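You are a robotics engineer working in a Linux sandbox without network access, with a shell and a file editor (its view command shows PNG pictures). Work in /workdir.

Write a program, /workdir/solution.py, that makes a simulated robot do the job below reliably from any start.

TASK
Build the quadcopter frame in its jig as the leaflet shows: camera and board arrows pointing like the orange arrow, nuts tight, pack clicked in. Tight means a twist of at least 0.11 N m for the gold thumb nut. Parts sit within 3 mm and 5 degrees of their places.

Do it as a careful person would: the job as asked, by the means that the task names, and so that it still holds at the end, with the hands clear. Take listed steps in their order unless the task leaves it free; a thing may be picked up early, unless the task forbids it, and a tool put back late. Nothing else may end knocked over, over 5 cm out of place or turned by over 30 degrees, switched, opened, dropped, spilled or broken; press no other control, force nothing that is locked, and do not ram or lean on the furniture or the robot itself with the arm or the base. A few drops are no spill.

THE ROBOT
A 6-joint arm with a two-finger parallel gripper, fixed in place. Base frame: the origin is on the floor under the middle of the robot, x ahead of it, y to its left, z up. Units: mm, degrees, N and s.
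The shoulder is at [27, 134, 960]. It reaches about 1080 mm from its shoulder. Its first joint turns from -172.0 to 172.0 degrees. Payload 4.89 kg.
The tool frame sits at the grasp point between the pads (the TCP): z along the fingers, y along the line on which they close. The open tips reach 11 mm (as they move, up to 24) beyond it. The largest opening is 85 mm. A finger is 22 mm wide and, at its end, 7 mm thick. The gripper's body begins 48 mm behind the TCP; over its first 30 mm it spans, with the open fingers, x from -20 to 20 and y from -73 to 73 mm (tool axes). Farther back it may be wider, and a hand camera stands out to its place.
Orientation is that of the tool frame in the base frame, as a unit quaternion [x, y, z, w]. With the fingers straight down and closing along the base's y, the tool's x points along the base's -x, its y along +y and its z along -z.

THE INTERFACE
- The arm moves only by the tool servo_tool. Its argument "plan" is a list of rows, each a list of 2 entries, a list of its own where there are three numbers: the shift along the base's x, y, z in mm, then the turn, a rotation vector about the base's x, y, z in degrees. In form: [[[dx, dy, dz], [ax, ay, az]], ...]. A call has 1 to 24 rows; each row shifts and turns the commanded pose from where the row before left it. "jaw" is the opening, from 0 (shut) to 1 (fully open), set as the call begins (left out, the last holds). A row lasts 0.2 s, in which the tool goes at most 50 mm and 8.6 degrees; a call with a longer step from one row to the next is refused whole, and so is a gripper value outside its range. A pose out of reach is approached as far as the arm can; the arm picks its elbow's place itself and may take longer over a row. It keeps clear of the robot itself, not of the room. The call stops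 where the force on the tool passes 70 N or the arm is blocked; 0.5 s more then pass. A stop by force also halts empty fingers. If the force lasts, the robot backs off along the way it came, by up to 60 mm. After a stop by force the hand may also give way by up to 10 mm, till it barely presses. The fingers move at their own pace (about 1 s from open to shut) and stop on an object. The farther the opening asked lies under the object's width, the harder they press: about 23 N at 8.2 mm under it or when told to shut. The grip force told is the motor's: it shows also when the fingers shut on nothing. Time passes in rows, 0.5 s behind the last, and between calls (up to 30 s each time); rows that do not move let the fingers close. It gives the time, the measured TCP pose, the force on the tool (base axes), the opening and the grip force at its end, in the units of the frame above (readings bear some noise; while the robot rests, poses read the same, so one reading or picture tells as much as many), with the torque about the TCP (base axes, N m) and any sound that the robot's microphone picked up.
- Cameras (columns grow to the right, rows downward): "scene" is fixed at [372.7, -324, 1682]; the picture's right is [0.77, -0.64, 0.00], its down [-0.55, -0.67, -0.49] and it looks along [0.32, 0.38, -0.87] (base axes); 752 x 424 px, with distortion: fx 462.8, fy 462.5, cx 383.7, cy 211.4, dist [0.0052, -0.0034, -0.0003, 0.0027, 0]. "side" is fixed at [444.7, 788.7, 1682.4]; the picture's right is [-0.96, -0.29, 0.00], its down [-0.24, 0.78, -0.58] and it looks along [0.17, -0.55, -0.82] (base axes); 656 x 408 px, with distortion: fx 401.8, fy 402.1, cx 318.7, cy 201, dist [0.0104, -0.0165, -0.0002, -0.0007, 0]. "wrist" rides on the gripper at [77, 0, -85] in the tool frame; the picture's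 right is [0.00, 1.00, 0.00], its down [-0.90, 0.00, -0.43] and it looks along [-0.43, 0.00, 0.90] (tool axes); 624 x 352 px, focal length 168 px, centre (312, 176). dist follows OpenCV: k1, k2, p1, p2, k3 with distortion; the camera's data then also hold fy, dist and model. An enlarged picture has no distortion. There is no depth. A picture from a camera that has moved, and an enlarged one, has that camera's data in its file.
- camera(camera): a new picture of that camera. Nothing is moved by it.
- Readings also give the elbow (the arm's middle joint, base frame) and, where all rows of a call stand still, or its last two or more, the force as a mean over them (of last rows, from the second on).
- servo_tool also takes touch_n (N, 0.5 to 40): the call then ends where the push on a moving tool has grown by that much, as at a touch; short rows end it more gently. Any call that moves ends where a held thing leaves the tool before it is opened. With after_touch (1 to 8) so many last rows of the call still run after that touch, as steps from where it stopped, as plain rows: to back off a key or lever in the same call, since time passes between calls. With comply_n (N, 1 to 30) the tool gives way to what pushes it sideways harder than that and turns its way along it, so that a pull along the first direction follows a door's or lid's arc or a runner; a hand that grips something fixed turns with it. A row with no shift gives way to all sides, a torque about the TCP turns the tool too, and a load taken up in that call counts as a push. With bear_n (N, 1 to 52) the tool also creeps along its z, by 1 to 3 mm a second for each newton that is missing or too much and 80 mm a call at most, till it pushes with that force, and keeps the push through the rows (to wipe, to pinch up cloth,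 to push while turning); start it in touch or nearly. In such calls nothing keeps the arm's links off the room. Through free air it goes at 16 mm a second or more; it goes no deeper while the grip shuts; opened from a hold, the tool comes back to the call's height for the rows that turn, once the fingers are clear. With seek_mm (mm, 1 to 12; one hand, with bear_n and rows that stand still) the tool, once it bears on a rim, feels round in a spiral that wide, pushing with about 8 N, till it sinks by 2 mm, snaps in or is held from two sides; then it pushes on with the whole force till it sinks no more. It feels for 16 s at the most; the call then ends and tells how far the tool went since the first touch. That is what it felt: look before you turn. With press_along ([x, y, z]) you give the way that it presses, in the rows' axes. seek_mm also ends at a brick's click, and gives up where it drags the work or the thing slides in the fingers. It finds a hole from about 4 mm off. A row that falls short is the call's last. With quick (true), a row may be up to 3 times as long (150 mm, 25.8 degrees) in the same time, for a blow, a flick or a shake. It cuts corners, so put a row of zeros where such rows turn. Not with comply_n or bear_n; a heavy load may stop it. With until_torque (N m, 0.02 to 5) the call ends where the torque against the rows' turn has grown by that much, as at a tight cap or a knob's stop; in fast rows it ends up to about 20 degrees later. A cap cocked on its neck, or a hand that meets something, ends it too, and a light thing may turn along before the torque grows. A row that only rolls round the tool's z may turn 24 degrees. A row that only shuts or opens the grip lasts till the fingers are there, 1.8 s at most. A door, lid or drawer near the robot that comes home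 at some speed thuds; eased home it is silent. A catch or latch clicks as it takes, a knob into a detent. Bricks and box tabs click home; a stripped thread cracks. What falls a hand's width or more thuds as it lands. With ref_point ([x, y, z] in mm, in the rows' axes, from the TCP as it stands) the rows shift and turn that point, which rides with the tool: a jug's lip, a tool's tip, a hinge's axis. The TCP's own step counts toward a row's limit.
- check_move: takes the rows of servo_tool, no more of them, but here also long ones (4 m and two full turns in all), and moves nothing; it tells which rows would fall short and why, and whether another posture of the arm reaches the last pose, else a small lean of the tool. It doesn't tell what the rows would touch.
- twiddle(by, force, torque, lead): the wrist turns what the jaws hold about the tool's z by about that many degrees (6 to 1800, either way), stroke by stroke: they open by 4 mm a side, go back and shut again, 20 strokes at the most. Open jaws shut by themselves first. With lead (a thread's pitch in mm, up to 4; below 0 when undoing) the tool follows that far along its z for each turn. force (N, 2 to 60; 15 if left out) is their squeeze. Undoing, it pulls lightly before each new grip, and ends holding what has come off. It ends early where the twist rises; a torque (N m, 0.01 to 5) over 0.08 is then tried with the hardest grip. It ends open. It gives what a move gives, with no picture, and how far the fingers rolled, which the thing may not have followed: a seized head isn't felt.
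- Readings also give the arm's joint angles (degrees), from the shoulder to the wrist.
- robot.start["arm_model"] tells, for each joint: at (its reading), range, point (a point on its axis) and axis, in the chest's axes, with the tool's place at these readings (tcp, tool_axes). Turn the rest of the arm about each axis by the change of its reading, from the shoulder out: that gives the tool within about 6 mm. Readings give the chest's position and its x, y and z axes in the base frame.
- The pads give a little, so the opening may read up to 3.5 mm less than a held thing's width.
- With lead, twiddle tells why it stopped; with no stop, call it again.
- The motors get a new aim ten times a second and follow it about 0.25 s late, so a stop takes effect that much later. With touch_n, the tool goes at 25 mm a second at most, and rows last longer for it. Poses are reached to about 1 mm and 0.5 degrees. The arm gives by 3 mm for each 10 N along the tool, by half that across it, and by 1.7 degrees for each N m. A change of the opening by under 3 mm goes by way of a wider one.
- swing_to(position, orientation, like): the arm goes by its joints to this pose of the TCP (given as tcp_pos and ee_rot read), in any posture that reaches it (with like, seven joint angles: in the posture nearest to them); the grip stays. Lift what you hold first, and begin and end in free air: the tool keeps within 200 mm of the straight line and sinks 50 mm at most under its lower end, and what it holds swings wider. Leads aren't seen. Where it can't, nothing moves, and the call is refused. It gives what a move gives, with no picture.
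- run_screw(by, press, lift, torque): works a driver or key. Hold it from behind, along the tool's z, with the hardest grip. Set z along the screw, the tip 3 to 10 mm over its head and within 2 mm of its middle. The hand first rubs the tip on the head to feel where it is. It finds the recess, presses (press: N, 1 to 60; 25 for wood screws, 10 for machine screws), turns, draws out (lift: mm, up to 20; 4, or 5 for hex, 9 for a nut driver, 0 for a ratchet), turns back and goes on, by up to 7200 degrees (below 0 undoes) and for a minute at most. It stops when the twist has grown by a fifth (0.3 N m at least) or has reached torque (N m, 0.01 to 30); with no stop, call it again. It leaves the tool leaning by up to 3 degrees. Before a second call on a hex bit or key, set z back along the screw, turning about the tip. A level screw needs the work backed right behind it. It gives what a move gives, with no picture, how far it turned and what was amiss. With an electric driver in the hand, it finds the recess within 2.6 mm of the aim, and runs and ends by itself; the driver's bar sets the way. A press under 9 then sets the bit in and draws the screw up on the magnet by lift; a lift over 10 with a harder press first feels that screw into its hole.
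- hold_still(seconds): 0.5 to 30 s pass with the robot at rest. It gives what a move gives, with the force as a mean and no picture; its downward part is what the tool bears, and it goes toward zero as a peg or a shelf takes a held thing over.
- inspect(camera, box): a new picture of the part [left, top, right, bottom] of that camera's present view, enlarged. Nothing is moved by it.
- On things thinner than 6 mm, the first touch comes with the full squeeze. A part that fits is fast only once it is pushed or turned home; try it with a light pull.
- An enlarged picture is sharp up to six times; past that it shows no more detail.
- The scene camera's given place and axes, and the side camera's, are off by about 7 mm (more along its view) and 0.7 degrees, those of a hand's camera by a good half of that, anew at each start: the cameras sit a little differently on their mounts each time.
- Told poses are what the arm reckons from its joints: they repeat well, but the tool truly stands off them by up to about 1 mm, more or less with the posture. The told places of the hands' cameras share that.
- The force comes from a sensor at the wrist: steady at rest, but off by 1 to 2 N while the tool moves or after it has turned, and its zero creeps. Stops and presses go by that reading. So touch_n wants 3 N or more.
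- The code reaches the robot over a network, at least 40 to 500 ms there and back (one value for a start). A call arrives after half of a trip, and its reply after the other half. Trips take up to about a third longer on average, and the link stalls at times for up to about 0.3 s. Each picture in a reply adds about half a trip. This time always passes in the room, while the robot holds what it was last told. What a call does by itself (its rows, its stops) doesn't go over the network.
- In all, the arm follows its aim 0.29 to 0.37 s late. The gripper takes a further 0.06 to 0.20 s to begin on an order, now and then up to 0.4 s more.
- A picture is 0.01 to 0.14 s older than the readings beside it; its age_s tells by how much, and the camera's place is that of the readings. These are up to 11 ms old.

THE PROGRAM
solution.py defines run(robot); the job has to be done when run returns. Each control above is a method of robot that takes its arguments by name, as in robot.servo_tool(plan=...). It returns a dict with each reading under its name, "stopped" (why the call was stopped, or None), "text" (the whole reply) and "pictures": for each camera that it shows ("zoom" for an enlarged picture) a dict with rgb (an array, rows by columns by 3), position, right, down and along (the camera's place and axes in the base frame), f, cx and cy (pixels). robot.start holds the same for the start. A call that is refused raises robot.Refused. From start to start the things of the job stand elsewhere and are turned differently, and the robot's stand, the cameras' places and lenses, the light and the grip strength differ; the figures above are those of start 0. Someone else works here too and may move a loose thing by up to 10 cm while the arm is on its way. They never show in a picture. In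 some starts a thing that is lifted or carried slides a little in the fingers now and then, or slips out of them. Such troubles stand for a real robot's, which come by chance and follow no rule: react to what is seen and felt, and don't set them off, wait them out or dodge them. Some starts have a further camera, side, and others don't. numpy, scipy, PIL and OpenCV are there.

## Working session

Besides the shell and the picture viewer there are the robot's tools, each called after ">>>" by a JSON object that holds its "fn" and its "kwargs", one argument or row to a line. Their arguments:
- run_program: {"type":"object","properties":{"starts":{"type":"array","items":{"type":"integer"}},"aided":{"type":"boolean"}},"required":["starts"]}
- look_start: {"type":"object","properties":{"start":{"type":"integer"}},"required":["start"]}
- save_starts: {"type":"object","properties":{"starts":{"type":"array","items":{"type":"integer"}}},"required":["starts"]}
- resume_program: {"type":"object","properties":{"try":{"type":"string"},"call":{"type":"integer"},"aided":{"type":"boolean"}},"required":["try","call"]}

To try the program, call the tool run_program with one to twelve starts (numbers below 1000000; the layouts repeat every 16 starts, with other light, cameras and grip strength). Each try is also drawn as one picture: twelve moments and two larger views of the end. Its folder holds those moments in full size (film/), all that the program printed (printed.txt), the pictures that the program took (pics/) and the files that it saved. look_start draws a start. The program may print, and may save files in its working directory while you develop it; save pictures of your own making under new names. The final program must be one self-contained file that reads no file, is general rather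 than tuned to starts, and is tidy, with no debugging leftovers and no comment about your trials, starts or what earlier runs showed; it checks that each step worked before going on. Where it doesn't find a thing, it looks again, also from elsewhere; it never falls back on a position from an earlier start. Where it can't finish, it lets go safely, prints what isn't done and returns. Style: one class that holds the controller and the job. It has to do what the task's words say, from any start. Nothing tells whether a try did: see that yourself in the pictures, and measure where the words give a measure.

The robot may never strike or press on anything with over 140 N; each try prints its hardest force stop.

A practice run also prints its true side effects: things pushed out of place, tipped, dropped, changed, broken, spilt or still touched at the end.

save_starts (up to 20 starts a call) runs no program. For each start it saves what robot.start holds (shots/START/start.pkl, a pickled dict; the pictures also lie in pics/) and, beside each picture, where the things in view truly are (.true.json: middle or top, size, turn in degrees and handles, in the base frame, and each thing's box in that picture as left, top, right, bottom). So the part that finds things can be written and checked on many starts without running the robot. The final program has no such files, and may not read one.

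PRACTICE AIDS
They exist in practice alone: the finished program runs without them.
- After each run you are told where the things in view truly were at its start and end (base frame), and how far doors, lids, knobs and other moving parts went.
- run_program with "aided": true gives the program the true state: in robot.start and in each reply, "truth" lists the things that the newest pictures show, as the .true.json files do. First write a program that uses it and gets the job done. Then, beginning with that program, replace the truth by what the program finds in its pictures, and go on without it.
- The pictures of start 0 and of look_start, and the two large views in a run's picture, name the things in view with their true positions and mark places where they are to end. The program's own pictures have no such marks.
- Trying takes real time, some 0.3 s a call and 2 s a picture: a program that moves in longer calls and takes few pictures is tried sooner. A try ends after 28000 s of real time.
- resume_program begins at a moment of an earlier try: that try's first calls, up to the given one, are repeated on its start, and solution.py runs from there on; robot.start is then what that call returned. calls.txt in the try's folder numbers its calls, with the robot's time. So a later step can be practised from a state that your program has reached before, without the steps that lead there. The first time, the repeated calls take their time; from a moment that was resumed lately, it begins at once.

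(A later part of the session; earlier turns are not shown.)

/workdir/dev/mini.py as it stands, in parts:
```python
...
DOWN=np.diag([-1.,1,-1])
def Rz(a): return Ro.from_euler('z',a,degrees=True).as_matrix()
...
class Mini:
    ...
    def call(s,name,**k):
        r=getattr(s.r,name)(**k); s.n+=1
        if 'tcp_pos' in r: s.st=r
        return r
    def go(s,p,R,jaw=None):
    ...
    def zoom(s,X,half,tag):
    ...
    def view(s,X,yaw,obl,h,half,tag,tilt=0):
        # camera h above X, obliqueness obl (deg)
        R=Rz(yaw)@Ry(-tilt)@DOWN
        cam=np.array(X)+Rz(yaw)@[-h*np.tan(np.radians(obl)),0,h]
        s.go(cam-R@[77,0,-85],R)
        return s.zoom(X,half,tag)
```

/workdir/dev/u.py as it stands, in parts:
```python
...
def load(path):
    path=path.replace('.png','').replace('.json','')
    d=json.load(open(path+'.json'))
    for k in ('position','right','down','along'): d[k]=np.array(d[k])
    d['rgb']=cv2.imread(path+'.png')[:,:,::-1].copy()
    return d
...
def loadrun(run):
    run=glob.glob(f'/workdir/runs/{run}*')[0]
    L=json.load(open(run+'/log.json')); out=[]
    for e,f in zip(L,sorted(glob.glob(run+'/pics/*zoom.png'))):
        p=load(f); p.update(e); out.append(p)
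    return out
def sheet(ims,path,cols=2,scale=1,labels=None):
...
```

View /tmp/v.png

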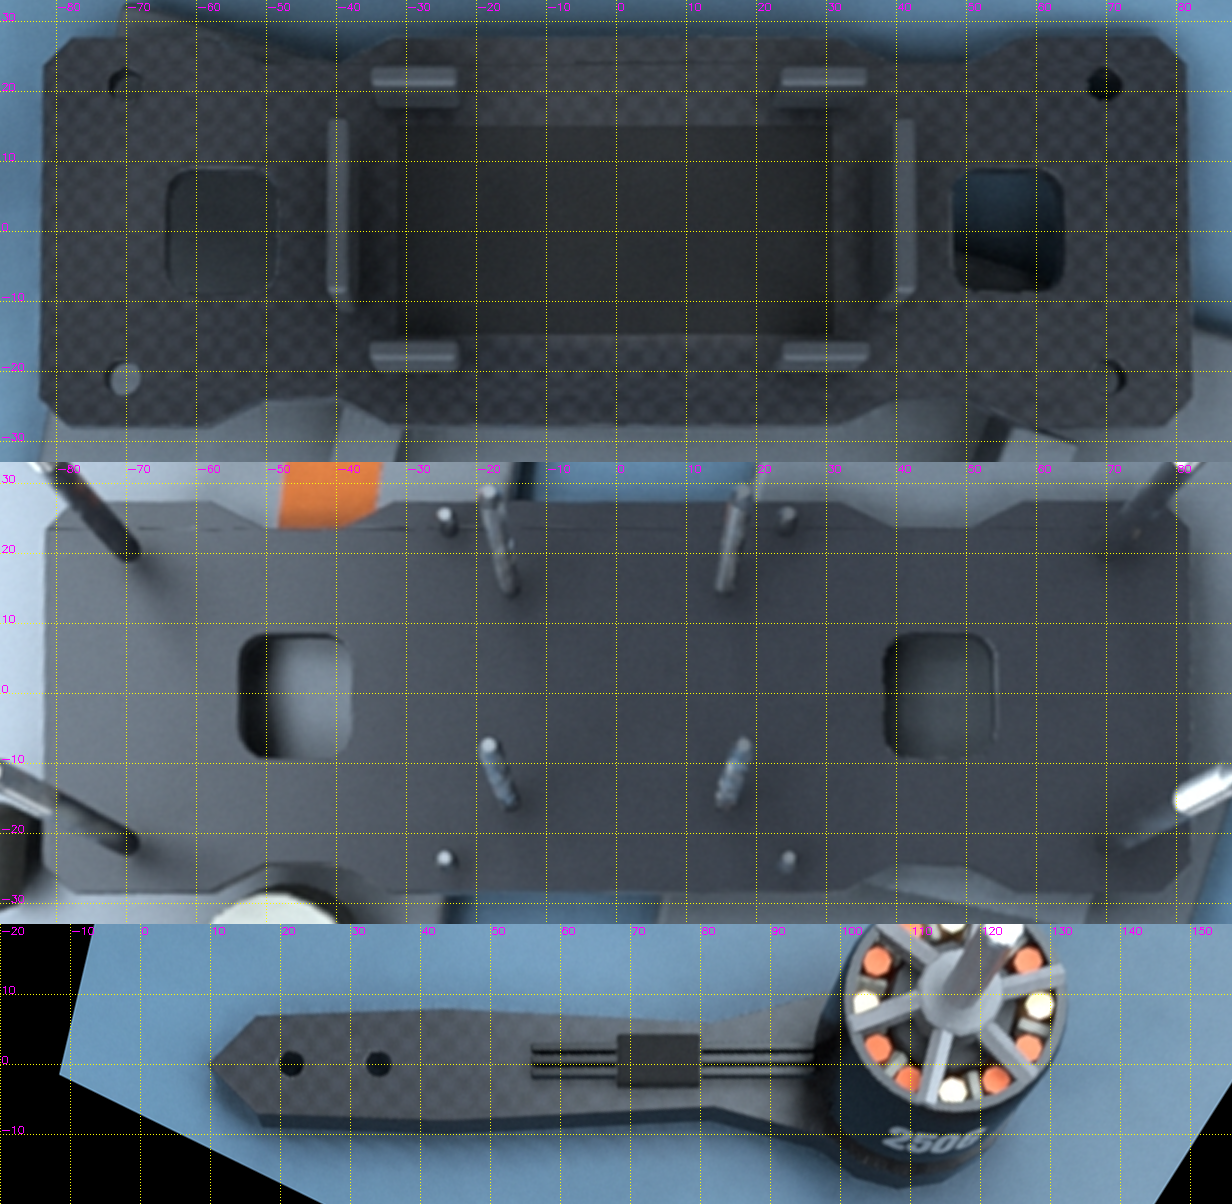

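View /tmp/v2.png

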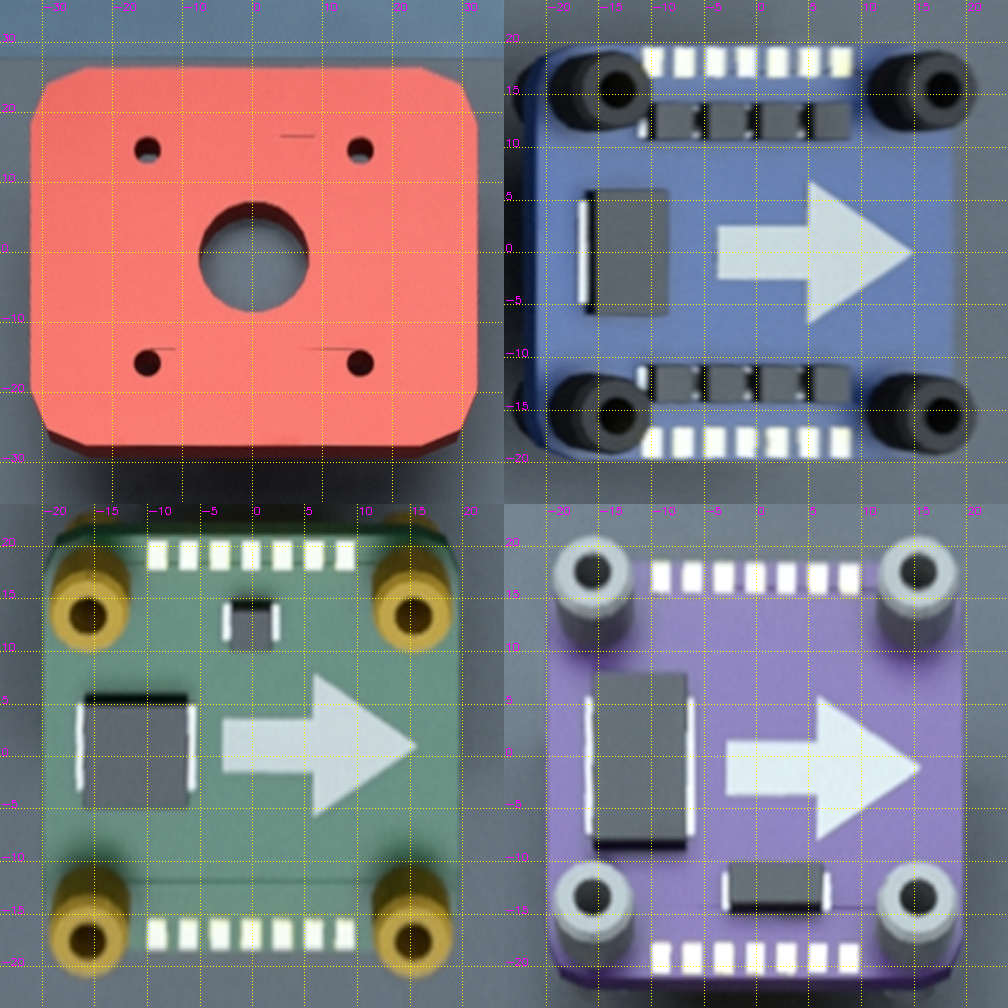

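```bash
cd /workdir; cat > dev/s1_geom.py <<'E'
# ---------------------------------------------------------------- geometry

X, Y, Z = np.eye(3)


def unit(v):
    v = np.asarray(v, float)
    return v / (np.linalg.norm(v, axis=-1, keepdims=True) + 1e-12)


def turn(vector):
    """Rotation matrix of a rotation vector in degrees."""
    return cv2.Rodrigues(np.radians(np.asarray(vector, float)))[0]


def turn_of(matrix):
    """Rotation vector, in degrees, of a rotation matrix or a pose."""
    return Rotation.from_matrix(matrix[:3, :3]).as_rotvec(degrees=True)


def pose(place=(0, 0, 0), rot=(0, 0, 0)):
    """4 x 4 pose from a place and a rotation (matrix or vector in degrees)."""
    T = np.eye(4)
    T[:3, :3] = rot if np.ndim(rot) == 2 else turn(rot)
    T[:3, 3] = place
    return T


def inv(T):
    return pose(-T[:3, :3].T @ T[:3, 3], T[:3, :3].T)


def carry(T, points):
    return np.asarray(points, float) @ T[:3, :3].T + T[:3, 3]


def shifted(T, by):
    return pose(T[:3, 3] + by, T[:3, :3])


def nudged(T, step, about):
    """T shifted by step[:3] and turned by step[3:] about a point, in the outer axes."""
    R = turn(step[3:])
    return pose(about + step[:3] + R @ (T[:3, 3] - about), R @ T[:3, :3])


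def angle(a, b):
    return math.degrees(math.acos(np.clip(unit(a) @ unit(b), -1, 1)))


def wrap(degrees):
    return (degrees + 180) % 360 - 180


def heading(v):
    return math.degrees(math.atan2(v[1], v[0]))


def swing(a, b):
    """The least rotation that takes direction a to direction b."""
    axis = np.cross(a, b)
    if np.linalg.norm(axis) < 1e-9:
        axis = np.cross(a, X if abs(unit(a)[0]) < .9 else Y)
    return turn(unit(axis) * angle(a, b))


def apart(A, B):
    """Distance and angle between two poses."""
    return np.linalg.norm(A[:3, 3] - B[:3, 3]), np.linalg.norm(turn_of(A @ inv(B)))

E
cat > dev/s2_shape.py <<'E'
# ---------------------------------------------------------------- shapes
# A piece is (edges, solids, skin). An edge row holds a point, its tangent, the normals of the two
# faces that meet there, its rounding radius, the length it stands for, and for the flank of a
# rod the side it is on. A solid is a convex set of planes; the skin is a cloud of surface points.

FACES = 10


def edge(a, b, n1, n2, radius=0., side=0., weight=1., step=2.):
    a, b = np.asarray(a, float), np.asarray(b, float)
    length = np.linalg.norm(b - a)
    n = max(1, int(length / step + .437))
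    at = a + (np.arange(n)[:, None] + .5) / n * (b - a)
    rest = np.r_[unit(b - a), n1, n2, radius, weight * length / n, side]
    return np.c_[at, np.tile(rest, (n, 1))]


def hull(points):
    """Planes (normal, offset) of the convex hull of some points, padded to FACES rows."""
    planes = ConvexHull(points).equations
    planes = planes[np.unique(planes.round(3) + 0., axis=0, return_index=True)[1]]
    return planes[np.arange(FACES) % len(planes)]


def ring(radius, x=0., y=0., n=16):
    a = np.arange(n) * 2 * np.pi / n
    return np.c_[x + radius * np.cos(a), y + radius * np.sin(a)]


def mirrored(half):
    """Closed outline from its half with y >= 0, given from +x to -x."""
    return list(half) + [(x, -y) for x, y in half[::-1] if y]


def quartered(quarter):
    """Closed outline from its first quadrant, given from +x to +y."""
    return mirrored(list(quarter) + [(-x, y) for x, y in quarter[::-1]])


def at_height(outline, z):
    return np.c_[np.asarray(outline, float), np.full(len(outline), float(z))]


def mark(outline, z, facing=Z, weight=1., step=2.):
    """A printed outline, or the rim of a hole, on a level face."""
    p = at_height(outline, z)
    rows = [edge(a, b, facing, facing, weight=weight, step=step) for a, b in zip(p, np.roll(p, -1, 0))]
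    return np.vstack(rows), [], np.zeros((0, 3))


def slab(outline, z0, z1, cores=None, weight=1., step=2., foot=1.):
    """An upright prism; cores are convex outlines that fill it, where it isn't convex itself."""
    low, high = at_height(outline, z0), at_height(outline, z1)
    rows, skin = [], []
    for a, b, c, d in zip(low, np.roll(low, -1, 0), high, np.roll(high, -1, 0)):
        out = unit(np.cross(b - a, Z))
        rows += [edge(a, b, -Z, out, weight=weight * foot, step=step), edge(c, d, Z, out, weight=weight, step=step)]
        skin += [np.linspace(p, q, int(np.linalg.norm(b - a) / 3) + 2) for p, q in ((a, b), (c, d))]
    corner = low[:, :2].min(0)
    grid = np.mgrid[corner[0] + 2:low[:, 0].max():5, corner[1] + 2:low[:, 1].max():5].reshape(2, -1).T
    contour = low[:, :2].astype(np.float32)
    grid = grid[[cv2.pointPolygonTest(contour, tuple(map(float, g)), False) > 0 for g in grid]]
    solids = [hull(np.r_[at_height(c, z0), at_height(c, z1)]) for c in cores or [outline]]
    return np.vstack(rows), solids, np.vstack(skin + [at_height(grid, z1)])


def block(xs, ys, zs, radius=0., weight=1., step=2., foot=1.):
    """A box with rounded edges."""
    low, high = np.sort([xs, ys, zs], axis=1).T.astype(float)
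    axes, rows = np.eye(3), []
    for k, s, t in itertools.product(range(3), (-1, 1), (-1, 1)):
        i, j = (k + 1) % 3, (k + 2) % 3
        a = low + radius
        a[i] = high[i] - radius if s > 0 else a[i]
        a[j] = high[j] - radius if t > 0 else a[j]
        b = a.copy()
        b[k] = high[k] - radius
        under = (s * axes[i] + t * axes[j])[2] < 0
        rows.append(edge(a, b, s * axes[i], t * axes[j], radius, 0, weight * (foot if under else 1), step))
    lines = [np.linspace(a, b, int((b - a) / 3.5) + 2) for a, b in zip(low, high)]
    grid = np.stack(np.meshgrid(*lines), -1).reshape(-1, 3)
    skin = grid[((grid == low) | (grid == high)).any(1)]
    return np.vstack(rows), [hull(list(itertools.product(*zip(low, high))))], skin


def rod(radius, z0, z1, x=0., y=0., ends=(1., 1.), weight=1., step=2.):
    """An upright cylinder; ends weighs its lower and upper rim."""
    rows = [edge((x, y, z0), (x, y, z1), 0 * Z, 0 * Z, radius, side, weight, step) for side in (-1, 1)]
    n = max(12, int(6.3 * radius / step))
    out = at_height(ring(1, n=n), 0)
    for z, facing, share in ((z0, -Z, ends[0]), (z1, Z, ends[1])):
        rest = np.tile([0, weight * share * 6.3 * radius / n, 0], (n, 1))
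        rows.append(np.c_[radius * out + (x, y, z), np.cross(Z, out), np.tile(facing, (n, 1)), out, rest])
    core = ring(radius, x, y, 8)
    skin = [at_height(ring(radius, x, y, max(4, int(2 * radius))), z) for z in np.linspace(z0, z1, int((z1 - z0) / 3) + 2)]
    skin += [at_height(ring(r, x, y, 8), z1) for r in np.arange(radius - 4, 0, -4)]
    return np.vstack(rows), [hull(np.r_[at_height(core, z0), at_height(core, z1)])], np.vstack(skin)


def moved_solids(T, solids):
    normals = solids[..., :3] @ T[:3, :3].T
    return np.concatenate([normals, solids[..., 3:] - (normals @ T[:3, 3])[..., None]], -1)


def moved(T, piece):
    rows, solids, skin = piece
    rows = np.c_[carry(T, rows[:, :3]), (rows[:, 3:12].reshape(-1, 3) @ T[:3, :3].T).reshape(-1, 9), rows[:, 12:]]
    return rows, [moved_solids(T, s) for s in solids], carry(T, skin)


def shape(pieces):
    rows = np.vstack([p[0] for p in pieces])
    skin = np.vstack([p[2] for p in pieces])
    middle = (skin.min(0) + skin.max(0)) / 2
    return SimpleNamespace(edges=rows[rows[:, 13] > 0], solids=np.array([s for p in pieces for s in p[1]]), skin=skin,
                           middle=middle, reach=np.linalg.norm(skin - middle, axis=1).max())


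def corners(x, y):
    return [(x, y), (-x, y), (-x, -y), (x, -y)]


def oblong(x0, x1, y0, y1):
    return [(x1, y1), (x0, y1), (x0, y0), (x1, y0)]


def arrow(tail, neck, tip, shaft, head, y=0.):
    return [(a, y + b) for a, b in mirrored([(tip, 0), (neck, head), (neck, shaft), (tail, shaft)])]


def frame_plate(window):
    outline = quartered([(82, 24), (78, 28), (58, 28), (50, 24), (40, 24), (32, 28)])
    pieces = [slab(outline, 0, 3, [corners(82, 24), corners(32, 28), oblong(58, 78, -28, 28), oblong(-78, -58, -28, 28)], step=3)]
    opening = np.array(quartered([(8, 5), (P('wx', 6.8), P('wy', 7.8)), (4, 9)]))
    return pieces + [mark(opening + (x, 0), 3, weight=1.5) for x in (-window, window)]


def bottom_plate():
    pieces = frame_plate(P('bwin', 46))
    pieces += [rod(P('postr', 2), 3, P('posth', 44.5), x, y, (0, 0), .7) for x, y in corners(P('postx', 70), P('posty', 21))]
    pieces += [rod(P('studr', 1.5), 3, P('studh', 35), x, y, (0, 0), .5) for x, y in corners(15.25, 15.25)]
    pieces += [rod(1.5, 3, 7, x, y, (0, 0), .3) for x, y in corners(24.04, 24.04)]
    return shape(pieces)


def clip_plate():
    pieces = frame_plate(P('cwin', 56))
    pieces += [mark(ring(P('chole', 2.4), x, y, 12), 3, weight=2.5) for x, y in corners(P('cpx', 70), P('cpy', 21))]
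    pieces += [mark(corners(P('padx', 31), P('pady', 15)), P('padz', 3.3), weight=.7, step=3)]
    for s, t in corners(1, 1):
        pieces.append(block((s * P('clx0', 22), s * P('clx1', 34)), (t * P('cly0', 17.7), t * P('cly1', 20.3)), (3, P('clz', 12)), .8, .4, 3))
    for s in (-1, 1):
        pieces.append(block((s * P('cex0', 37), s * P('cex1', 40)), (-P('cey', 12), P('cey', 12)), (3, P('cez', 14)), .8, .4, 3))
    return shape(pieces)


def motor_arm():
    """Its origin is where the frame's middle comes to lie, its x runs out to the motor."""
    pad = [(110 + P('apad', 16) * math.cos(a), P('apad', 16) * math.sin(a)) for a in np.radians([0, 22.5, 45, 67.5, 90, 112.5])]
    outline = mirrored(pad + [(P('ax4', 98), P('ay4', 10.5)), (P('ax3', 82), P('ay3', 6)), (P('ax2', 45), P('ay2', 8)), (P('ax1', 17), P('ay1', 7)), (P('ax0', 10), 0)])
    h = P('ah', 5)
    cores = [mirrored([(82, 6), (45, 8), (17, 7), (10, 0)]), mirrored([(98, 10.5), (82, 6)]), ring(16, 110, 0, 8)]
    return shape([slab(outline, 0, h, cores),
                  mark(ring(P('ahole', 1.8), 21.57, 0, 12), h, weight=3), mark(ring(P('ahole', 1.8), P('ahx', 34), 0, 12), h, weight=3),
                  block((P('atx0', 68), P('atx1', 80)), (-P('aty', 3.6), P('aty', 3.6)), (h, P('atz', 7)), 0, .6, foot=0),
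                  rod(P('amr', 14.5), h, P('amh', 22), P('amx', 110), 0, (.3, 1.5)),
                  rod(P('ahubr', 5), P('amh', 22), P('ahubz', 26), P('amx', 110), 0, (0, .5), .5),
                  rod(P('ashr', 2.5), 26, P('ashz', 39), P('amx', 110), 0, (0, 1), .7)])


def clamp_plate():
    outline = quartered([(P('rx', 32), 19), (P('rcx', 29.66), P('rcy', 24.66)), (24, P('ry', 27))])
    pieces = [slab(outline, 0, 3, [quartered([(32, 19), (24, 27)])])]
    for z, facing in ((0, -Z), (3, Z)):
        pieces += [mark(ring(P('rhole', 1.9), x, y, 12), z, facing, 2.5) for x, y in corners(15.25, 15.25)]
        pieces.append(mark(ring(P('rmid', 8), n=24), z, facing))
    return shape(pieces)


def board(chips):
    top = P('bz1', 4.8)
    outline = quartered([(P('bw', 20), 16), (18.83, 18.83), (16, P('bw', 20))])
    pieces = [slab(outline, P('bz0', 3.2), top, [quartered([(20, 16), (16, 20)])]),
              mark(arrow(P('ba0', -3), P('ba1', 5.6), P('ba2', 15.6), P('ba3', 2.6), P('ba4', 6.8)), top, weight=2.5, step=1.5)]
    for x, y in corners(15.25, 15.25):
        pieces += [rod(P('bgr', 3.8), 0, P('bgz', 7.6), x, y, (.3, .6), .8), mark(ring(P('bhole', 1.8), x, y, 12), P('bhz', 8), weight=1.5)]
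    return shape(pieces + [block(xs, ys, (top, top + P('bchip', 1.6)), 0, .5, foot=.5) for xs, ys in chips])


def mount_frame():
    pieces = []
    for s in (-1, 1):
        y = s * P('my', 21)
        pieces += [rod(P('mr', 4.5), 0, 33, 0, y, (1, 2), step=1.5), mark(ring(P('mhole', 2.3), 0, y, 12), 33, weight=3),
                   mark(ring(P('mhole', 2.3), 0, y, 12), 0, -Z, 3),
                   block((-P('mwx', 4), P('mwx', 4)), (s * P('mwy0', 9.5), s * P('mwy1', 17)), (P('mwz0', 4), P('mwz1', 29)), P('mwr', 1.2), .6)]
    return pieces


def camera_mount():
    lens = pose((0, 0, P('lz', 16.5)), (0, P('lang', 75), 0))
    return shape(mount_frame() + [block((P('cbx0', -9), P('cbx1', 9)), (-P('cby', 9.5), P('cby', 9.5)), (P('cbz0', 7), P('cbz1', 26)), P('cbr', 1.2)),
                                  moved(lens, rod(P('lr0', 5.5), 9, 16.5, ends=(0, 0))),
                                  moved(lens, rod(P('lr1', 7), P('ll0', 16.5), P('ll1', 22), ends=(.5, .5)))])


def aerial_mount():
    whip = pose((0, 0, P('wz', 16)), (0, P('wang', -62), 0))
    return shape(mount_frame() + [block((-P('abx', 4), P('abx', 4)), (-P('aby', 9.5), P('aby', 9.5)), (P('abz0', 5), P('abz1', 22)), 1.2, .7),
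                                  moved(whip, rod(P('wr', 1.8), 5, 50, ends=(0, 0))),
                                  moved(whip, rod(P('wkr', 7), P('wk0', 55), P('wk1', 64), ends=(.5, .5)))])


def thumb_nut():
    return shape([rod(P('nr', 7.9), P('nz0', .5), P('nz1', 10.5), step=1.2),
                  mark(ring(P('nhole', 2.1), n=12), 11, weight=2), mark(ring(P('nhole', 2.1), n=12), 0, -Z, 2)])


def pack():
    label = oblong(-P('plx', 30), P('plx', 30), P('plz0', 4), P('plz1', 26))
    return shape([block((-P('px', 36), P('px', 36)), (-P('py', 17), P('py', 17)), (0, P('pz', 30)), P('pr', 2.5))]
                 + [moved(pose(rot=(90, 0, 0)), mark(label, s * 17.1, s * Z, .7)) for s in (-1, 1)])


def jig():
    """Its origin lies on the middle of its plate, its x runs along the orange arrow."""
    pieces = [block((-P('jx', 107), P('jx', 107)), (-P('jy', 99), P('jy', 99)), (-6, 0), P('jr', .5), .4, 5, 0),
              mark(arrow(P('ja0', -26), P('ja1', 0), P('ja2', 26), P('ja3', 7), P('ja4', 18), P('jay', -74)), P('jaz', .2), weight=1.5, step=3)]
    pieces += [mark(ring(P('jsr', 4), x, y, 12), P('jsz', .4), weight=1.5) for x, y in corners(P('jsx', 100), P('jsy', 92))]
    pieces += [rod(P('jpr', 12), 0, P('jpz', 13), x, y, (.3, 1.5), step=3) for x, y in corners(P('jp', 77.78), P('jp', 77.78))]
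    r = P('jbr', 1)
    for s in (-1, 1):
        pieces += [block((s * P('jbx0', 50), s * P('jbx1', 82)), (-P('jby', 18), P('jby', 18)), (0, P('jbz', 10)), r, .7, 3, .3),
                   block((s * P('jex0', 83), s * P('jex1', 91)), (-P('jey', 18), P('jey', 18)), (0, P('jez', 16)), r, .7, 3, .3)]
        pieces += [block((s * P('jgx0', 62), s * P('jgx1', 78)), (t * P('jgy0', 29), t * P('jgy1', 35)), (0, P('jgz', 14)), r, .7, 3, .3) for t in (-1, 1)]
    return shape(pieces)


BUILD = {
    "jig": jig, "bottom": bottom_plate, "arm": motor_arm, "clamp": clamp_plate,
    "blue": lambda: board([((-15.5, -8.5), (-6, 6))]),
    "green": lambda: board([((-16, -6), (-5, 5)), ((-2, 2), (10, 14))]),
    "purple": lambda: board([((-15.5, -6.5), (-8, 8)), ((-2.5, 6.5), (-14, -10))]),
    "camera": camera_mount, "aerial": aerial_mount, "clip": clip_plate, "nut": thumb_nut, "pack": pack}

E
cat > dev/s3_see.py <<'E'
# ---------------------------------------------------------------- fitting shapes to pictures

def make_view(rgb, camera, f, cx, cy, blockers=None):
    """A picture with the pose of its camera and the solids that stand before it."""
    return SimpleNamespace(rgb=rgb, camera=camera, f=f, c=np.array([cx, cy], float), slopes={},
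                           size=np.array(rgb.shape[1::-1]), blockers=blockers)


def project(view, points):
    p = (points - view.camera[:3, 3]) @ view.camera[:3, :3]
    return view.c + view.f * p[..., :2] / np.maximum(p[..., 2:], 1.)


def rays(view, pixels):
    p = (np.asarray(pixels, float) - view.c) / view.f
    return unit(np.concatenate([p, np.ones(p.shape[:-1] + (1,))], -1) @ view.camera[:3, :3].T)


def on_level(view, pixels, z):
    """Where the rays through some pixels meet the height z."""
    d = rays(view, pixels)
    return view.camera[:3, 3] + d * (z - view.camera[2, 3]) / np.minimum(d[..., 2:], -1e-3)


def slopes(view, level):
    """Colour gradients of a picture, on a scale that evens out light and dark; level 2 halves it, and so on."""
    if level not in view.slopes:
        image = np.log(view.rgb.astype(np.float32) + 30)
        if level > 1:
            image = cv2.resize(image, None, fx=1 / level, fy=1 / level, interpolation=cv2.INTER_AREA)
        image = cv2.GaussianBlur(image, (0, 0), .8 if level == 1 else .6)
        view.slopes[level] = [cv2.Sobel(image, cv2.CV_32F, k, 1 - k, scale=1 / 8) for k in (1, 0)]
    return view.slopes[level]


def hidden(points, eye, solids, skin=.25):
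    """Which points have one of the solids, less its outermost skin, between them and the eye."""
    result = np.zeros(len(points), bool)
    if solids is None or not len(solids) or not len(points):
        return result
    planes = solids.reshape(-1, 4).astype(np.float32)
    at_eye = (planes[:, :3] @ eye + planes[:, 3] + skin).astype(np.float32)[:, None]
    at_point = planes[:, :3] @ points.T.astype(np.float32) + planes[:, 3:] + np.float32(skin)
    cross = at_point / (at_point - at_eye + np.float32(1e-9))
    size = (len(solids), FACES, len(points))
    enter = np.where(at_point > 0, np.where(at_eye > 0, np.float32(2), cross), np.float32(0)).reshape(size).max(1)
    leave = np.where((at_point <= 0) & (at_eye > 0), cross, np.float32(1)).reshape(size).min(1)
    return (enter < leave).any(0)


def contour(rows, eye):
    """The point of each edge that shows as a line from the eye, and how much that line counts."""
    at, tangent, n1, n2, radius, weight, side = (rows[:, :3], rows[:, 3:6], rows[:, 6:9], rows[:, 9:12],
                                                 rows[:, 12], rows[:, 13], rows[:, 14])
    sight = unit(eye - at)
    front1, front2 = (n1 * sight).sum(1) > .02, (n2 * sight).sum(1) > .02
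    across = np.cross(tangent, sight)
    foreshortened = np.linalg.norm(across, axis=1)
    across = unit(across)
    outward = np.where(side != 0, side, np.sign((across * (n1 + n2)).sum(1)))
    crease = front1 & front2
    offset = np.where(crease[:, None], unit(n1 + n2), across * outward[:, None])
    weight = weight * foreshortened * (front1 | front2 | (side != 0)) * np.where(crease & (radius > .3), .3, 1)
    return at + radius[:, None] * offset, weight


def outline_in(view, form, T, others=None, every=1):
    """The edge points of a shape at pose T that a view can show: rows, points, pixels, normals, weights."""
    rows = np.arange(0, len(form.edges), every)
    eye = view.camera[:3, 3]
    own_eye = carry(inv(T), eye)
    own, weight = contour(form.edges[rows], own_eye)
    points = carry(T, own)
    pixels = project(view, points)
    keep = (weight > 0) & (pixels > 3).all(1) & (pixels < view.size - 3).all(1)
    keep[keep] = ~hidden(own[keep], own_eye, form.solids)
    for solids in (view.blockers, others):
        keep[keep] = ~hidden(points[keep], eye, solids, -.3 if solids is view.blockers else .4)
    rows, points, pixels = rows[keep], points[keep], pixels[keep]
    along = unit(project(view, points + .1 * form.edges[rows, 3:6] @ T[:3, :3].T) - pixels)
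    return rows, points, pixels, np.c_[-along[:, 1], along[:, 0]], weight[keep] * every


def edge_evidence(view, pixels, normals, level, reach):
    """Up to four image edges that cross each normal: their offsets in pixels and their strengths, 0 to 1."""
    steps = np.arange(-reach - 1, reach + 2, dtype=np.float32)
    where = (pixels[:, None] / level - .5 + steps[:, None] * normals[:, None]).astype(np.float32)
    gx, gy = (cv2.remap(g, where, None, cv2.INTER_LINEAR) for g in slopes(view, level))
    nx, ny = (normals[:, k, None, None].astype(np.float32) for k in (0, 1))
    across, along = ((gx * nx + gy * ny) ** 2).sum(2), ((gy * nx - gx * ny) ** 2).sum(2)
    size = np.sqrt(across)
    before, here, after = size[:, :-2], size[:, 1:-1], size[:, 2:]
    strength = (across / (across + 4 * along + .028 ** 2))[:, 1:-1] * ((here >= before) & (here > after))
    offset = steps[1:-1] + np.clip(.5 * (after - before) / (2 * here - before - after + 1e-9), -.5, .5)
    best = np.argsort(-strength * (1 + .1 * np.minimum(here, 1)), axis=1)[:, :4]
    return np.take_along_axis(offset, best, 1) * level, np.take_along_axis(strength, best, 1)


def pull(view, points, normals):
    """How far each point's image goes along its normal, in pixels, per mm that the point moves."""
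    R = view.camera[:3, :3]
    p = (points - view.camera[:3, 3]) @ R
    return np.c_[normals, -(normals * p[:, :2]).sum(1) / p[:, 2]] @ R.T * (view.f / p[:, 2:])


def measure(view, form, T, span, others=None, every=1):
    """Edge candidates within span mm of a shape's outline, in mm, and how a move of the shape shifts that outline."""
    centre = carry(T, form.middle)
    depth = (centre - view.camera[:3, 3]) @ view.camera[:3, 2]
    if depth < 20:
        return None
    rows, points, pixels, normals, weight = outline_in(view, form, T, others, every)
    if len(rows) < 6:
        return None
    scale = view.f / depth
    level = 1 if span * scale < 11 else 2 if span * scale < 24 else 4
    offset, strength = edge_evidence(view, pixels, normals, level, max(3, int(span * scale / level)))
    g = pull(view, points, normals) / scale
    return SimpleNamespace(offset=offset / scale, strength=strength, weight=weight, grain=np.full(len(rows), level / scale),
                           J=np.c_[g, np.radians(np.cross(points - centre, g))], rows=rows, points=points)


def joined(items):
    return SimpleNamespace(**{k: np.concatenate([getattr(m, k) for m in items]) for k in vars(items[0])})


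def matches(m, shift, blur):
    """For each outline point, once shifted: the offset of its likeliest image edge and that edge's merit."""
    merit = m.strength * np.exp(-.5 * (m.offset - shift[:, None]) ** 2 / (blur ** 2 + (.8 * m.grain[:, None]) ** 2))
    pick = np.arange(len(shift)), merit.argmax(1)
    return m.offset[pick], merit[pick]


def settle(m, J, blurs, stiffness, rest):
    """Robust least squares for the step that lays the outline on image edges, with a spring towards rest."""
    step = np.zeros(J.shape[1])
    for blur in blurs:
        offset, merit = matches(m, J @ step, blur)
        w = m.weight * merit / (blur ** 2 + (.8 * m.grain) ** 2) / 20
        H = J.T @ (J * w[:, None]) + stiffness
        step = np.linalg.solve(H, J.T @ (w * offset) + stiffness @ rest)
    return step, H


def fit(form, T, views, span=4., slack=(10, 10, 10, 15, 15, 15), others=None, finest=.6, axes=np.eye(3)):
    """Refine the pose of a shape. slack tells how well it is known along and about the axes (mm, degrees)."""
    first, both = T, np.kron(np.eye(2), axes)
    stiffness = both @ np.diag(1 / np.square(slack, dtype=float)) @ both.T
    while True:
        last = span <= finest
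        found = [measure(v, form, T, max(span, .6), others, 2 if span > 2 else 1) for v in views]
        found = [m for m in found if m]
        if not found:
            return SimpleNamespace(T=T, score=0., seen=0., doubt=99.)
        m, centre = joined(found), carry(T, form.middle)
        rest = np.r_[carry(first, form.middle) - centre, turn_of(first @ inv(T))]
        step, H = settle(m, m.J, span * np.array([.5, .5, .4, .33, .27, .22]) * (.5 if last else 1), stiffness, rest)
        T = nudged(T, step, centre)
        if last:
            merit = matches(m, m.J @ step, .15)[1]
            return SimpleNamespace(T=T, score=float(merit @ m.weight / m.weight.sum()), seen=float(m.weight.sum()),
                                   doubt=float(np.sqrt(np.trace(np.linalg.inv(H)[:3, :3]))))
        span *= .6

E
cat > dev/s0_head.py <<'E'
import itertools
import math
from types import SimpleNamespace

import cv2
import numpy as np
from scipy.spatial import ConvexHull
from scipy.spatial.transform import Rotation

E
cat > dev/lib.py <<'E'
import sys,os,json,glob,time,pickle
sys.path.insert(0,'/workdir/dev')
import u as U
PAR=json.load(open('/workdir/dev/par.json')) if os.path.exists('/workdir/dev/par.json') else {}
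USED={}
def P(name,default):
    USED[name]=PAR.get(name,default); return USED[name]
for _f in sorted(glob.glob('/workdir/dev/s[0-3]_*.py')): exec(compile(open(_f).read(),_f,'exec'))
def told(p):
    C=np.array([p['right'],p['down'],p['along']]).T; u_,_,vt=np.linalg.svd(C); return pose(p['position'],u_@vt)
def vw(p,x=np.zeros(6)):
    v=make_view(p['rgb'],told(p)@pose(x[:3],x[3:]),p['f'],p['cx'],p['cy']); v.told=told(p); return v
def draw(view,items,scale=1,others=None):
    im=cv2.resize(view.rgb,None,fx=scale,fy=scale,interpolation=cv2.INTER_CUBIC)
    for form,T in items:
        r,pts,px,n,w=outline_in(view,form,T,others)
        for p,nn in zip(px*scale-.5,n):
            t=np.array([nn[1],-nn[0]])*.8
            cv2.line(im,tuple(((p-t)*16).astype(int)),tuple(((p+t)*16).astype(int)),(0,255,0),1,cv2.LINE_AA,4)
    return im
def crop(view,form,T,scale=2,pad=8):
    im=draw(view,[(form,T)],scale); px=project(view,carry(T,form.skin))*scale
    lo=np.maximum(px.min(0)-pad*scale,0).astype(int);hi=(px.max(0)+pad*scale).astype(int)
    return im[lo[1]:hi[1],lo[0]:hi[0]]
def tile(ims,path,W=1500):
    rows=[];cur=[];w=0
    for i in ims:
        if i.size==0: continue
        if cur and w+i.shape[1]>W: rows.append(cur);cur=[];w=0
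        cur.append(i);w+=i.shape[1]
    rows.append(cur);W=max(sum(i.shape[1] for i in r) for r in rows)
    g=np.zeros((sum(max(i.shape[0] for i in r) for r in rows),W,3),np.uint8);y=0
    for r in rows:
        x=0
        for i in r: g[y:y+i.shape[0],x:x+i.shape[1]]=i;x+=i.shape[1]
        y+=max(i.shape[0] for i in r)
    cv2.imwrite(path,g[:,:,::-1])
np.set_printoptions(suppress=True,linewidth=200,precision=2)
E
cat > dev/t1.py <<'E'
exec(open('/workdir/dev/lib.py').read())
x7=np.array([ 1.26,3.044,5.49,0.526,-0.503,0.565])
P7=U.loadrun('007');P8=U.loadrun('008')
S={k:b() for k,b in BUILD.items()}
def at(k,c,yaw,rx=0,ry=0):
    R=turn((0,0,yaw))@turn((0,ry,0))@turn((rx,0,0)); return pose(np.array(c)-R@S[k].middle,R)
def ax(o,ex,ey): ex=unit(ex);ez=unit(np.cross(ex,ey));return pose(o,np.array([ex,np.cross(ez,ex),ez]).T)
O=[('007','jig','jig',pose((745,150,746),(0,0,-90))),
('007','bottom','bottom',ax([626.66,167.19,797.06],[-.982,-.187,-.002],[.181,-.946,-.268])@pose((0,0,-46))),
('007','arm','arm',at('arm',[749,640,759.5],-31)),('007','arm2','arm',at('arm',[786,463,775.5],-171)),
('007','clip','clip',ax([536.95,16.4,757],[-.258,.9616,-.093],[-.925,-.274,-.264])@pose((0,0,-3))),
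('007','red','clamp',at('clamp',[815,-52,759.5],-90)),('007','blue','blue',at('blue',[815,-145,759],0)),('007','green','green',at('green',[815,-228,759],90)),('007','purple','purple',at('purple',[735,-228,759],-90)),
('007','nut','nut',at('nut',[562,-100,745.5],0)),('007','aerial','aerial',at('aerial',[780,44,753],-146,-8,-30)),
('008','cam','camera',at('camera',[660,-228,756.5],155)),('008','pack','pack',at('pack',[797,-402,755],30)),('008','nut','nut',at('nut',[869,-342,748],6,90)),('008','jaw','jig',pose((845,100,746),(0,0,-90)))]
ims=[];R=[]
for run,tag,k,T in O:
    V=[vw(p,x7 if run=='007' else np.zeros(6)) for p in (P7 if run=='007' else P8) if p['tag']==tag]
    t=time.time();r=fit(S[k],T,V,8);print(tag,len(S[k].edges),round(r.score,2),round(r.seen),round(r.doubt,2),carry(r.T,S[k].middle),apart(r.T,T),round(time.time()-t,2))
    ims.append(crop(V[1],S[k],r.T,1));R.append((run,tag,k,r.T))
tile(ims,'/tmp/v.png');pickle.dump(R,open('/workdir/dev/obs.pkl','wb'))
E
python3 dev/t1.py
```

```text
jig 995 0.63 6047 0.14 [744.66 149.72 750.47] (np.float64(0.6838049781725314), np.float64(0.04682153082729575)) 0.11
bottom 656 0.61 3401 0.11 [625.26 173.59 774.72] (np.float64(0.7611489011969504), np.float64(0.5647469494512479)) 0.05
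arm 453 0.64 2006 0.15 [749.73 639.77 759.17] (np.float64(0.9779926528903445), np.float64(0.7912059544234046)) 0.04
arm2 453 0.55 2072 0.11 [785.77 462.77 775.34] (np.float64(1.1558682967137255), np.float64(1.0286901595732563)) 0.04
clip 638 0.55 4703 0.09 [535.55  16.22 761.25] (np.float64(0.5123740663841485), np.float64(1.6818281171841487)) 0.06
red 364 0.77 1147 0.09 [814.56 -52.28 759.31] (np.float64(0.5656097119243635), np.float64(0.47355592691905446)) 0.03
blue 397 0.68 1208 0.09 [ 814.62 -145.11  758.34] (np.float64(0.7655751784900994), np.float64(0.18867524553154094)) 0.03
green 421 0.66 1242 0.09 [ 814.41 -228.2   758.48] (np.float64(0.8175429903502158), np.float64(0.16428112903331704)) 0.03
purple 437 0.68 1272 0.09 [ 734.49 -228.14  758.29] (np.float64(0.8905063984070841), np.float64(0.5219620451494249)) 0.03
nut 122 0.74 175 0.3 [ 561.12 -100.    745.25] (np.float64(1.2618790225593577), np.float64(3.8803210163274624)) 0.02
aerial 504 0.42 1974 0.14 [778.73  43.29 752.28] (np.float64(2.4076622820546505), np.float64(3.5629085885201666)) 0.06
cam 490 0.26 2004 0.11 [ 659.88 -226.98  763.24] (np.float64(6.879971718279998), np.float64(1.870973927020899)) 0.08
pack 400 0.37 503 0.36 [ 795.09 -397.84  756.89] (np.float64(5.732764094889924), np.float64(3.1752844824433253)) 0.04
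nut 122 0.52 134 0.83 [ 868.78 -341.09  752.28] (np.float64(4.283246138631179), np.float64(1.1531635699399174)) 0.02
jaw 995 0.56 2807 0.3 [848.74 100.97 755.69] (np.float64(6.0993914112183765), np.float64(0.5508405661124981)) 0.07
```

View /tmp/v.png

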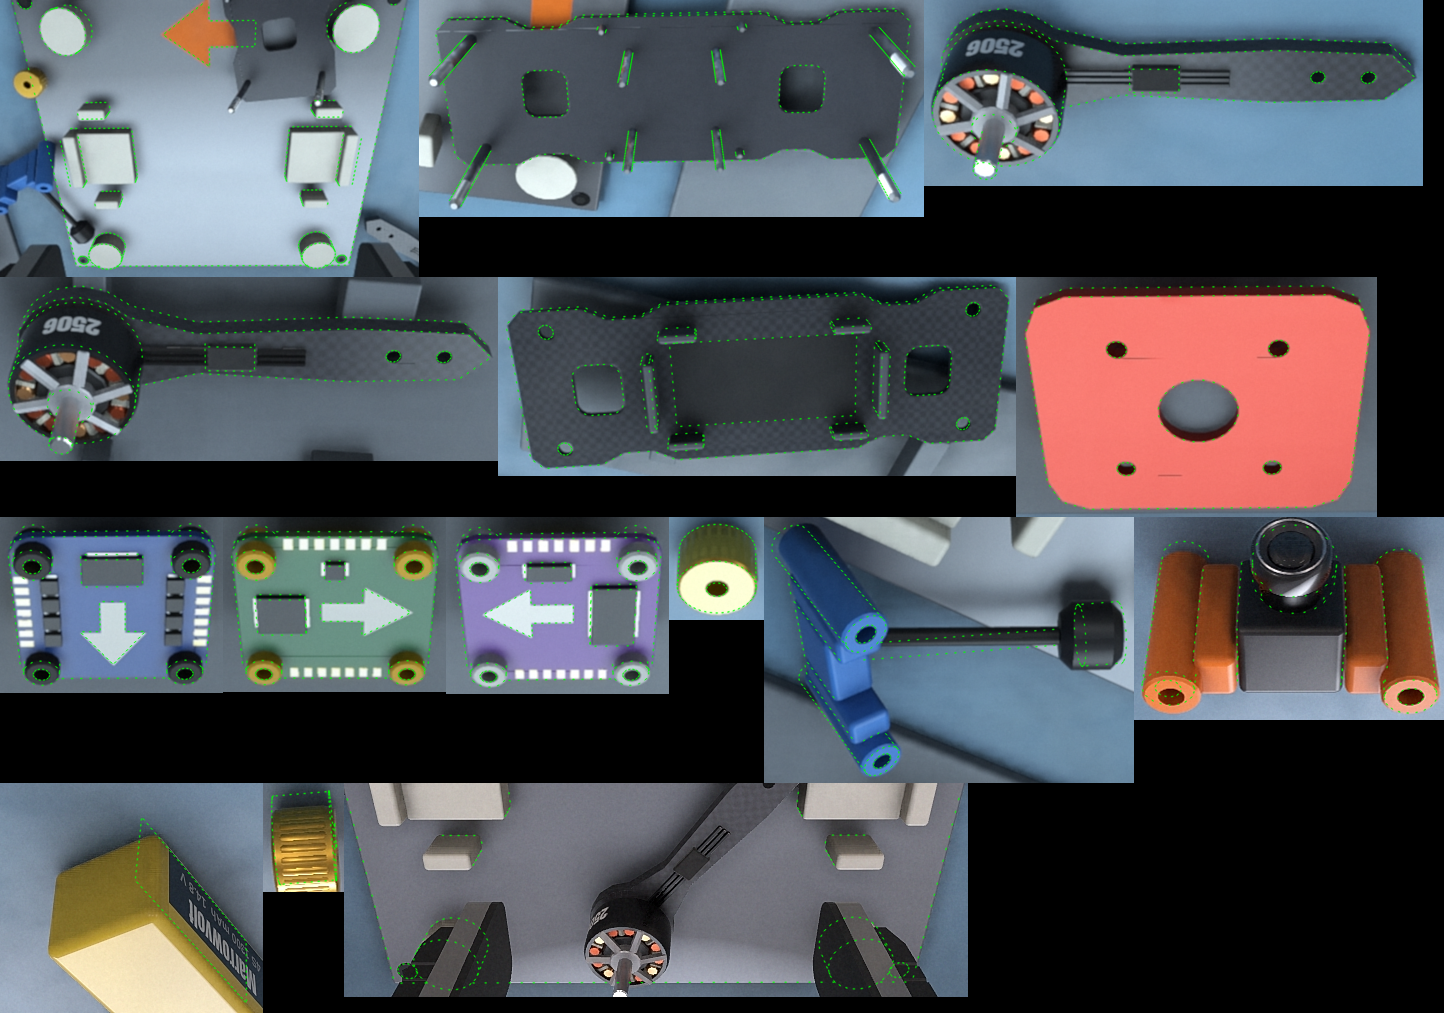

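```bash
cd /workdir
cat > solution.py <<'E'
import sys; sys.path.insert(0,'/workdir/dev')
from mini import *
def run(robot):
    m=Mini(robot); t0=time.time()
    J=np.array([745,100,746.])
    for xr,ys in ((-170,(-375,-125,125,375)),(0,(450,225,0,-225,-450)),(170,(-375,-125,125,375))):
        for yr in ys:
            obl=max(0,np.degrees(np.arctan((xr+40)/310)))
            m.view(J+[xr,yr,0],0,obl,310,141,'survey',tilt=max(0,obl-10))
    for yaw,obl,tilt in [(0,20,0),(120,20,0),(-120,20,0),(0,35,25),(90,35,25),(-90,0,-20)]:
        m.view(J+[0,0,5],yaw,obl,200,100,'jig',tilt=tilt)
    X=[536,-185,757]
    for yaw,obl in [(79,0),(79,58),(-11,58),(-101,58),(169,50),(30,35)]:
        m.view(X,yaw,obl,130 if obl<55 else 90,26,'cam',tilt=max(0,obl-25))
    X=[650,-295,757]
    for yaw,obl in [(56,0),(56,58),(-34,58),(-124,58),(146,45),(10,35)]:
        m.view(X,yaw,obl,130 if obl<55 else 95,34,'aerial',tilt=max(0,obl-25))
    X=[547,76,762]
    for yaw,obl in [(-13,0),(-13,55),(77,50),(-103,50)]:
        m.view(X,yaw,obl,130 if obl<55 else 105,48,'clip',tilt=max(0,obl-25))
    X=[548,380,757]
    for yaw,obl in [(56,0),(56,55),(-34,50),(-124,55)]:
        m.view(X,yaw,obl,130 if obl<55 else 100,36,'arm',tilt=max(0,obl-25))
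    m.go([600,-420,860],DOWN)
    for jaw in (1,.75,.5,.25,0.1):
        m.call('servo_tool',plan=[[[0,0,0],[0,0,0]]]*8,jaw=jaw); print(m.st['gripper_width'])
        m.zoom(np.array(m.st['tcp_pos'])+[0,0,0],35,'jaw')
    for jaw in (1,.3):
        m.go([560,-380,860],Rz(0)@DOWN,jaw=jaw)
        m.call('camera',camera='wrist')
        for yaw in (20,110):
            m.go([560,-380,860],Rz(yaw)@DOWN,jaw=jaw)
            p=robot.start['pictures']['scene'];v=np.array([560,-380,940])-p['position'];z=v@p['along'];u=p['cx']+p['f']*(v@p['right'])/z;w=p['cy']+p['f']*(v@p['down'])/z
            w=max(w,60)
            m.call('inspect',camera='scene',box=[float(u-105),float(w-60),float(u+105),float(w+60)])
            m.log.append(dict(tag='hand',tcp=m.st['tcp_pos'],q=m.st['ee_rot'],w=m.st['gripper_width']))
    json.dump(m.log,open('log.json','w'))
E
```

```text
(no output)
```

>>> {"fn": "run_program", "kwargs": {
  "starts": [12]
}}

```text
start 12: the program ran to its end; ended at 195 s after 108 calls; force stops 0; side effects: none; picture: runs/011_start12/film.png
truly, at the start (base frame, mm): studded bottom plate middle [657.0, 61.0, 778.0], turned -115.0 degrees; motor arm middle [768.0, 541.0, 775.0], turned -164.0 degrees; motor arm middle [548.0, 380.0, 759.0], turned -34.0 degrees; motor arm middle [740.0, 242.0, 751.0], turned 179.0 degrees; motor arm middle [731.0, 409.0, 777.0], turned 129.0 degrees; red clamp plate middle [815.0, -102.0, 759.0], turned -90.0 degrees; blue speed controller middle [815.0, -195.0, 759.0], turned 0.0 degrees; green flight controller middle [815.0, -278.0, 759.0], turned 90.0 degrees; purple video board middle [735.0, -278.0, 759.0], turned -90.0 degrees; orange camera mount middle [536.0, -185.0, 756.0], turned -101.0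 degrees; blue aerial mount middle [647.0, -293.0, 752.0], turned -34.0 degrees; clip plate middle [547.0, 76.0, 765.0], turned 77.0 degrees; gold thumb nut middle [682.0, -398.0, 745.0], turned -61.0 degrees; gold thumb nut middle [639.0, 134.0, 749.0], turned -153.0 degrees; gold thumb nut middle [725.0, -37.0, 745.0], turned -54.0 degrees; gold thumb nut middle [780.0, 105.0, 751.0], turned -162.0 degrees
truly, at the end (base frame, mm): studded bottom plate middle [652.0, 101.0, 769.0], turned -132.0 degrees; motor arm middle [768.0, 541.0, 775.0], turned -164.0 degrees; motor arm middle [548.0, 380.0, 759.0], turned -34.0 degrees; motor arm middle [740.0, 242.0, 751.0], turned 179.0 degrees; motor arm middle [731.0, 409.0, 777.0], turned 129.0 degrees; red clamp plate middle [815.0, -102.0, 759.0], turned -90.0 degrees; blue speed controller middle [815.0, -195.0, 759.0], turned 0.0 degrees; green flight controller middle [815.0, -278.0, 759.0], turned 90.0 degrees; purple video board middle [735.0, -278.0, 759.0], turned -90.0 degrees; orange camera mount middle [536.0, -185.0, 756.0], turned -101.0 degrees; blue aerial mount middle [647.0, -293.0, 752.0], turned -34.0 degrees; clip plate middle [547.0, 76.0, 765.0], turned 77.0 degrees; gold thumb nut middle [682.0, -398.0, 745.0], turned -61.0 degrees; gold thumb nut middle [633.0, 147.0, 745.0], turned -67.0 degrees; gold thumb nut middle [725.0, -37.0, 745.0], turned -54.0 degrees; gold thumb nut middle [780.0, 105.0, 751.0], turned -162.0 degrees
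85.2
64.4
42.4
21.2
8.5
```

```bash
cd /workdir; cat > dev/t2.py <<'E'
exec(open('/workdir/dev/lib.py').read())
Q=U.loadrun('011')
S={k:b() for k,b in BUILD.items()}
def calib(V,T,form,x=np.zeros(6)):
    x=x.copy()
    for span in (8,6,4,2.5,1.5,1,.7,.7):
        ms=[]
        for v in V:
            v.camera=v.told@pose(x[:3],x[3:]); m=measure(v,form,T,span)
            if m is None: continue
            g=m.J[:,:3];R=v.camera[:3,:3]
            m.J=np.c_[m.J,-g@R,-np.radians(np.cross(m.points-v.camera[:3,3],g))@R]; ms.append(m)
        m=joined(ms);K=np.diag(1/np.r_[[30.]*6,[5.]*3,[1.]*3]**2)
        st,H=settle(m,m.J,span*np.array([.5,.5,.4,.33,.27,.22]),K,np.r_[np.zeros(6),-x])
        T=nudged(T,st[:6],carry(T,form.middle));x=x+st[6:]
    return x,T,np.sqrt(np.diag(np.linalg.inv(H)))
if __name__=='__main__':
  x,T,sd=calib([vw(p) for p in Q if p['tag']=='jig'],pose((745,100,746),(0,0,-90)),S['jig']);print(x,T[:3,3],turn_of(T),sd)
  np.save('/workdir/dev/x11.npy',x)
  Sc=1.25
  xs,ys=np.meshgrid(np.arange(-600,600,1/Sc),np.arange(340,-320,-1/Sc))
  W=carry(T,np.stack([xs,ys,0*xs],-1));out=np.zeros(xs.shape+(3,),np.uint8);best=np.full(xs.shape,1e9)
  for p in Q:
    if p['tag']!='survey': continue
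    v=vw(p,x);q=project(v,W);r=cv2.remap(v.rgb,(q-.5).astype(np.float32),None,cv2.INTER_CUBIC)
    d=np.linalg.norm(W-v.camera[:3,3],axis=-1);d[(q<1).any(-1)|(q>v.size-1).any(-1)]=2e9
    m=d<best;out[m]=r[m];best[m]=d[m]
  for a in range(-550,600,50): c=int((a+600)*Sc);out[::4,c]=(255,255,0);cv2.putText(out,str(a),(c+1,10),0,.35,(255,0,255),1)
  for a in range(-300,340,50): c=int((340-a)*Sc);out[c,::4]=(255,255,0);cv2.putText(out,str(a),(1,c-1),0,.35,(255,0,255),1)
  cv2.imwrite('/tmp/v.png',out[:,:,::-1])
  U.sheet([p['rgb'] for p in Q if p['tag']=='hand'],'/tmp/v2.png',scale=.8)
E
python3 dev/t2.py
```

```text
[-2.35  1.01  3.65 -0.25 -0.55  0.51] [744.38 100.36 745.91] [ -0.03   0.08 -90.07] [0.06 0.07 0.27 0.07 0.08 0.15 0.39 0.31 0.26 0.08 0.11 0.13]
```

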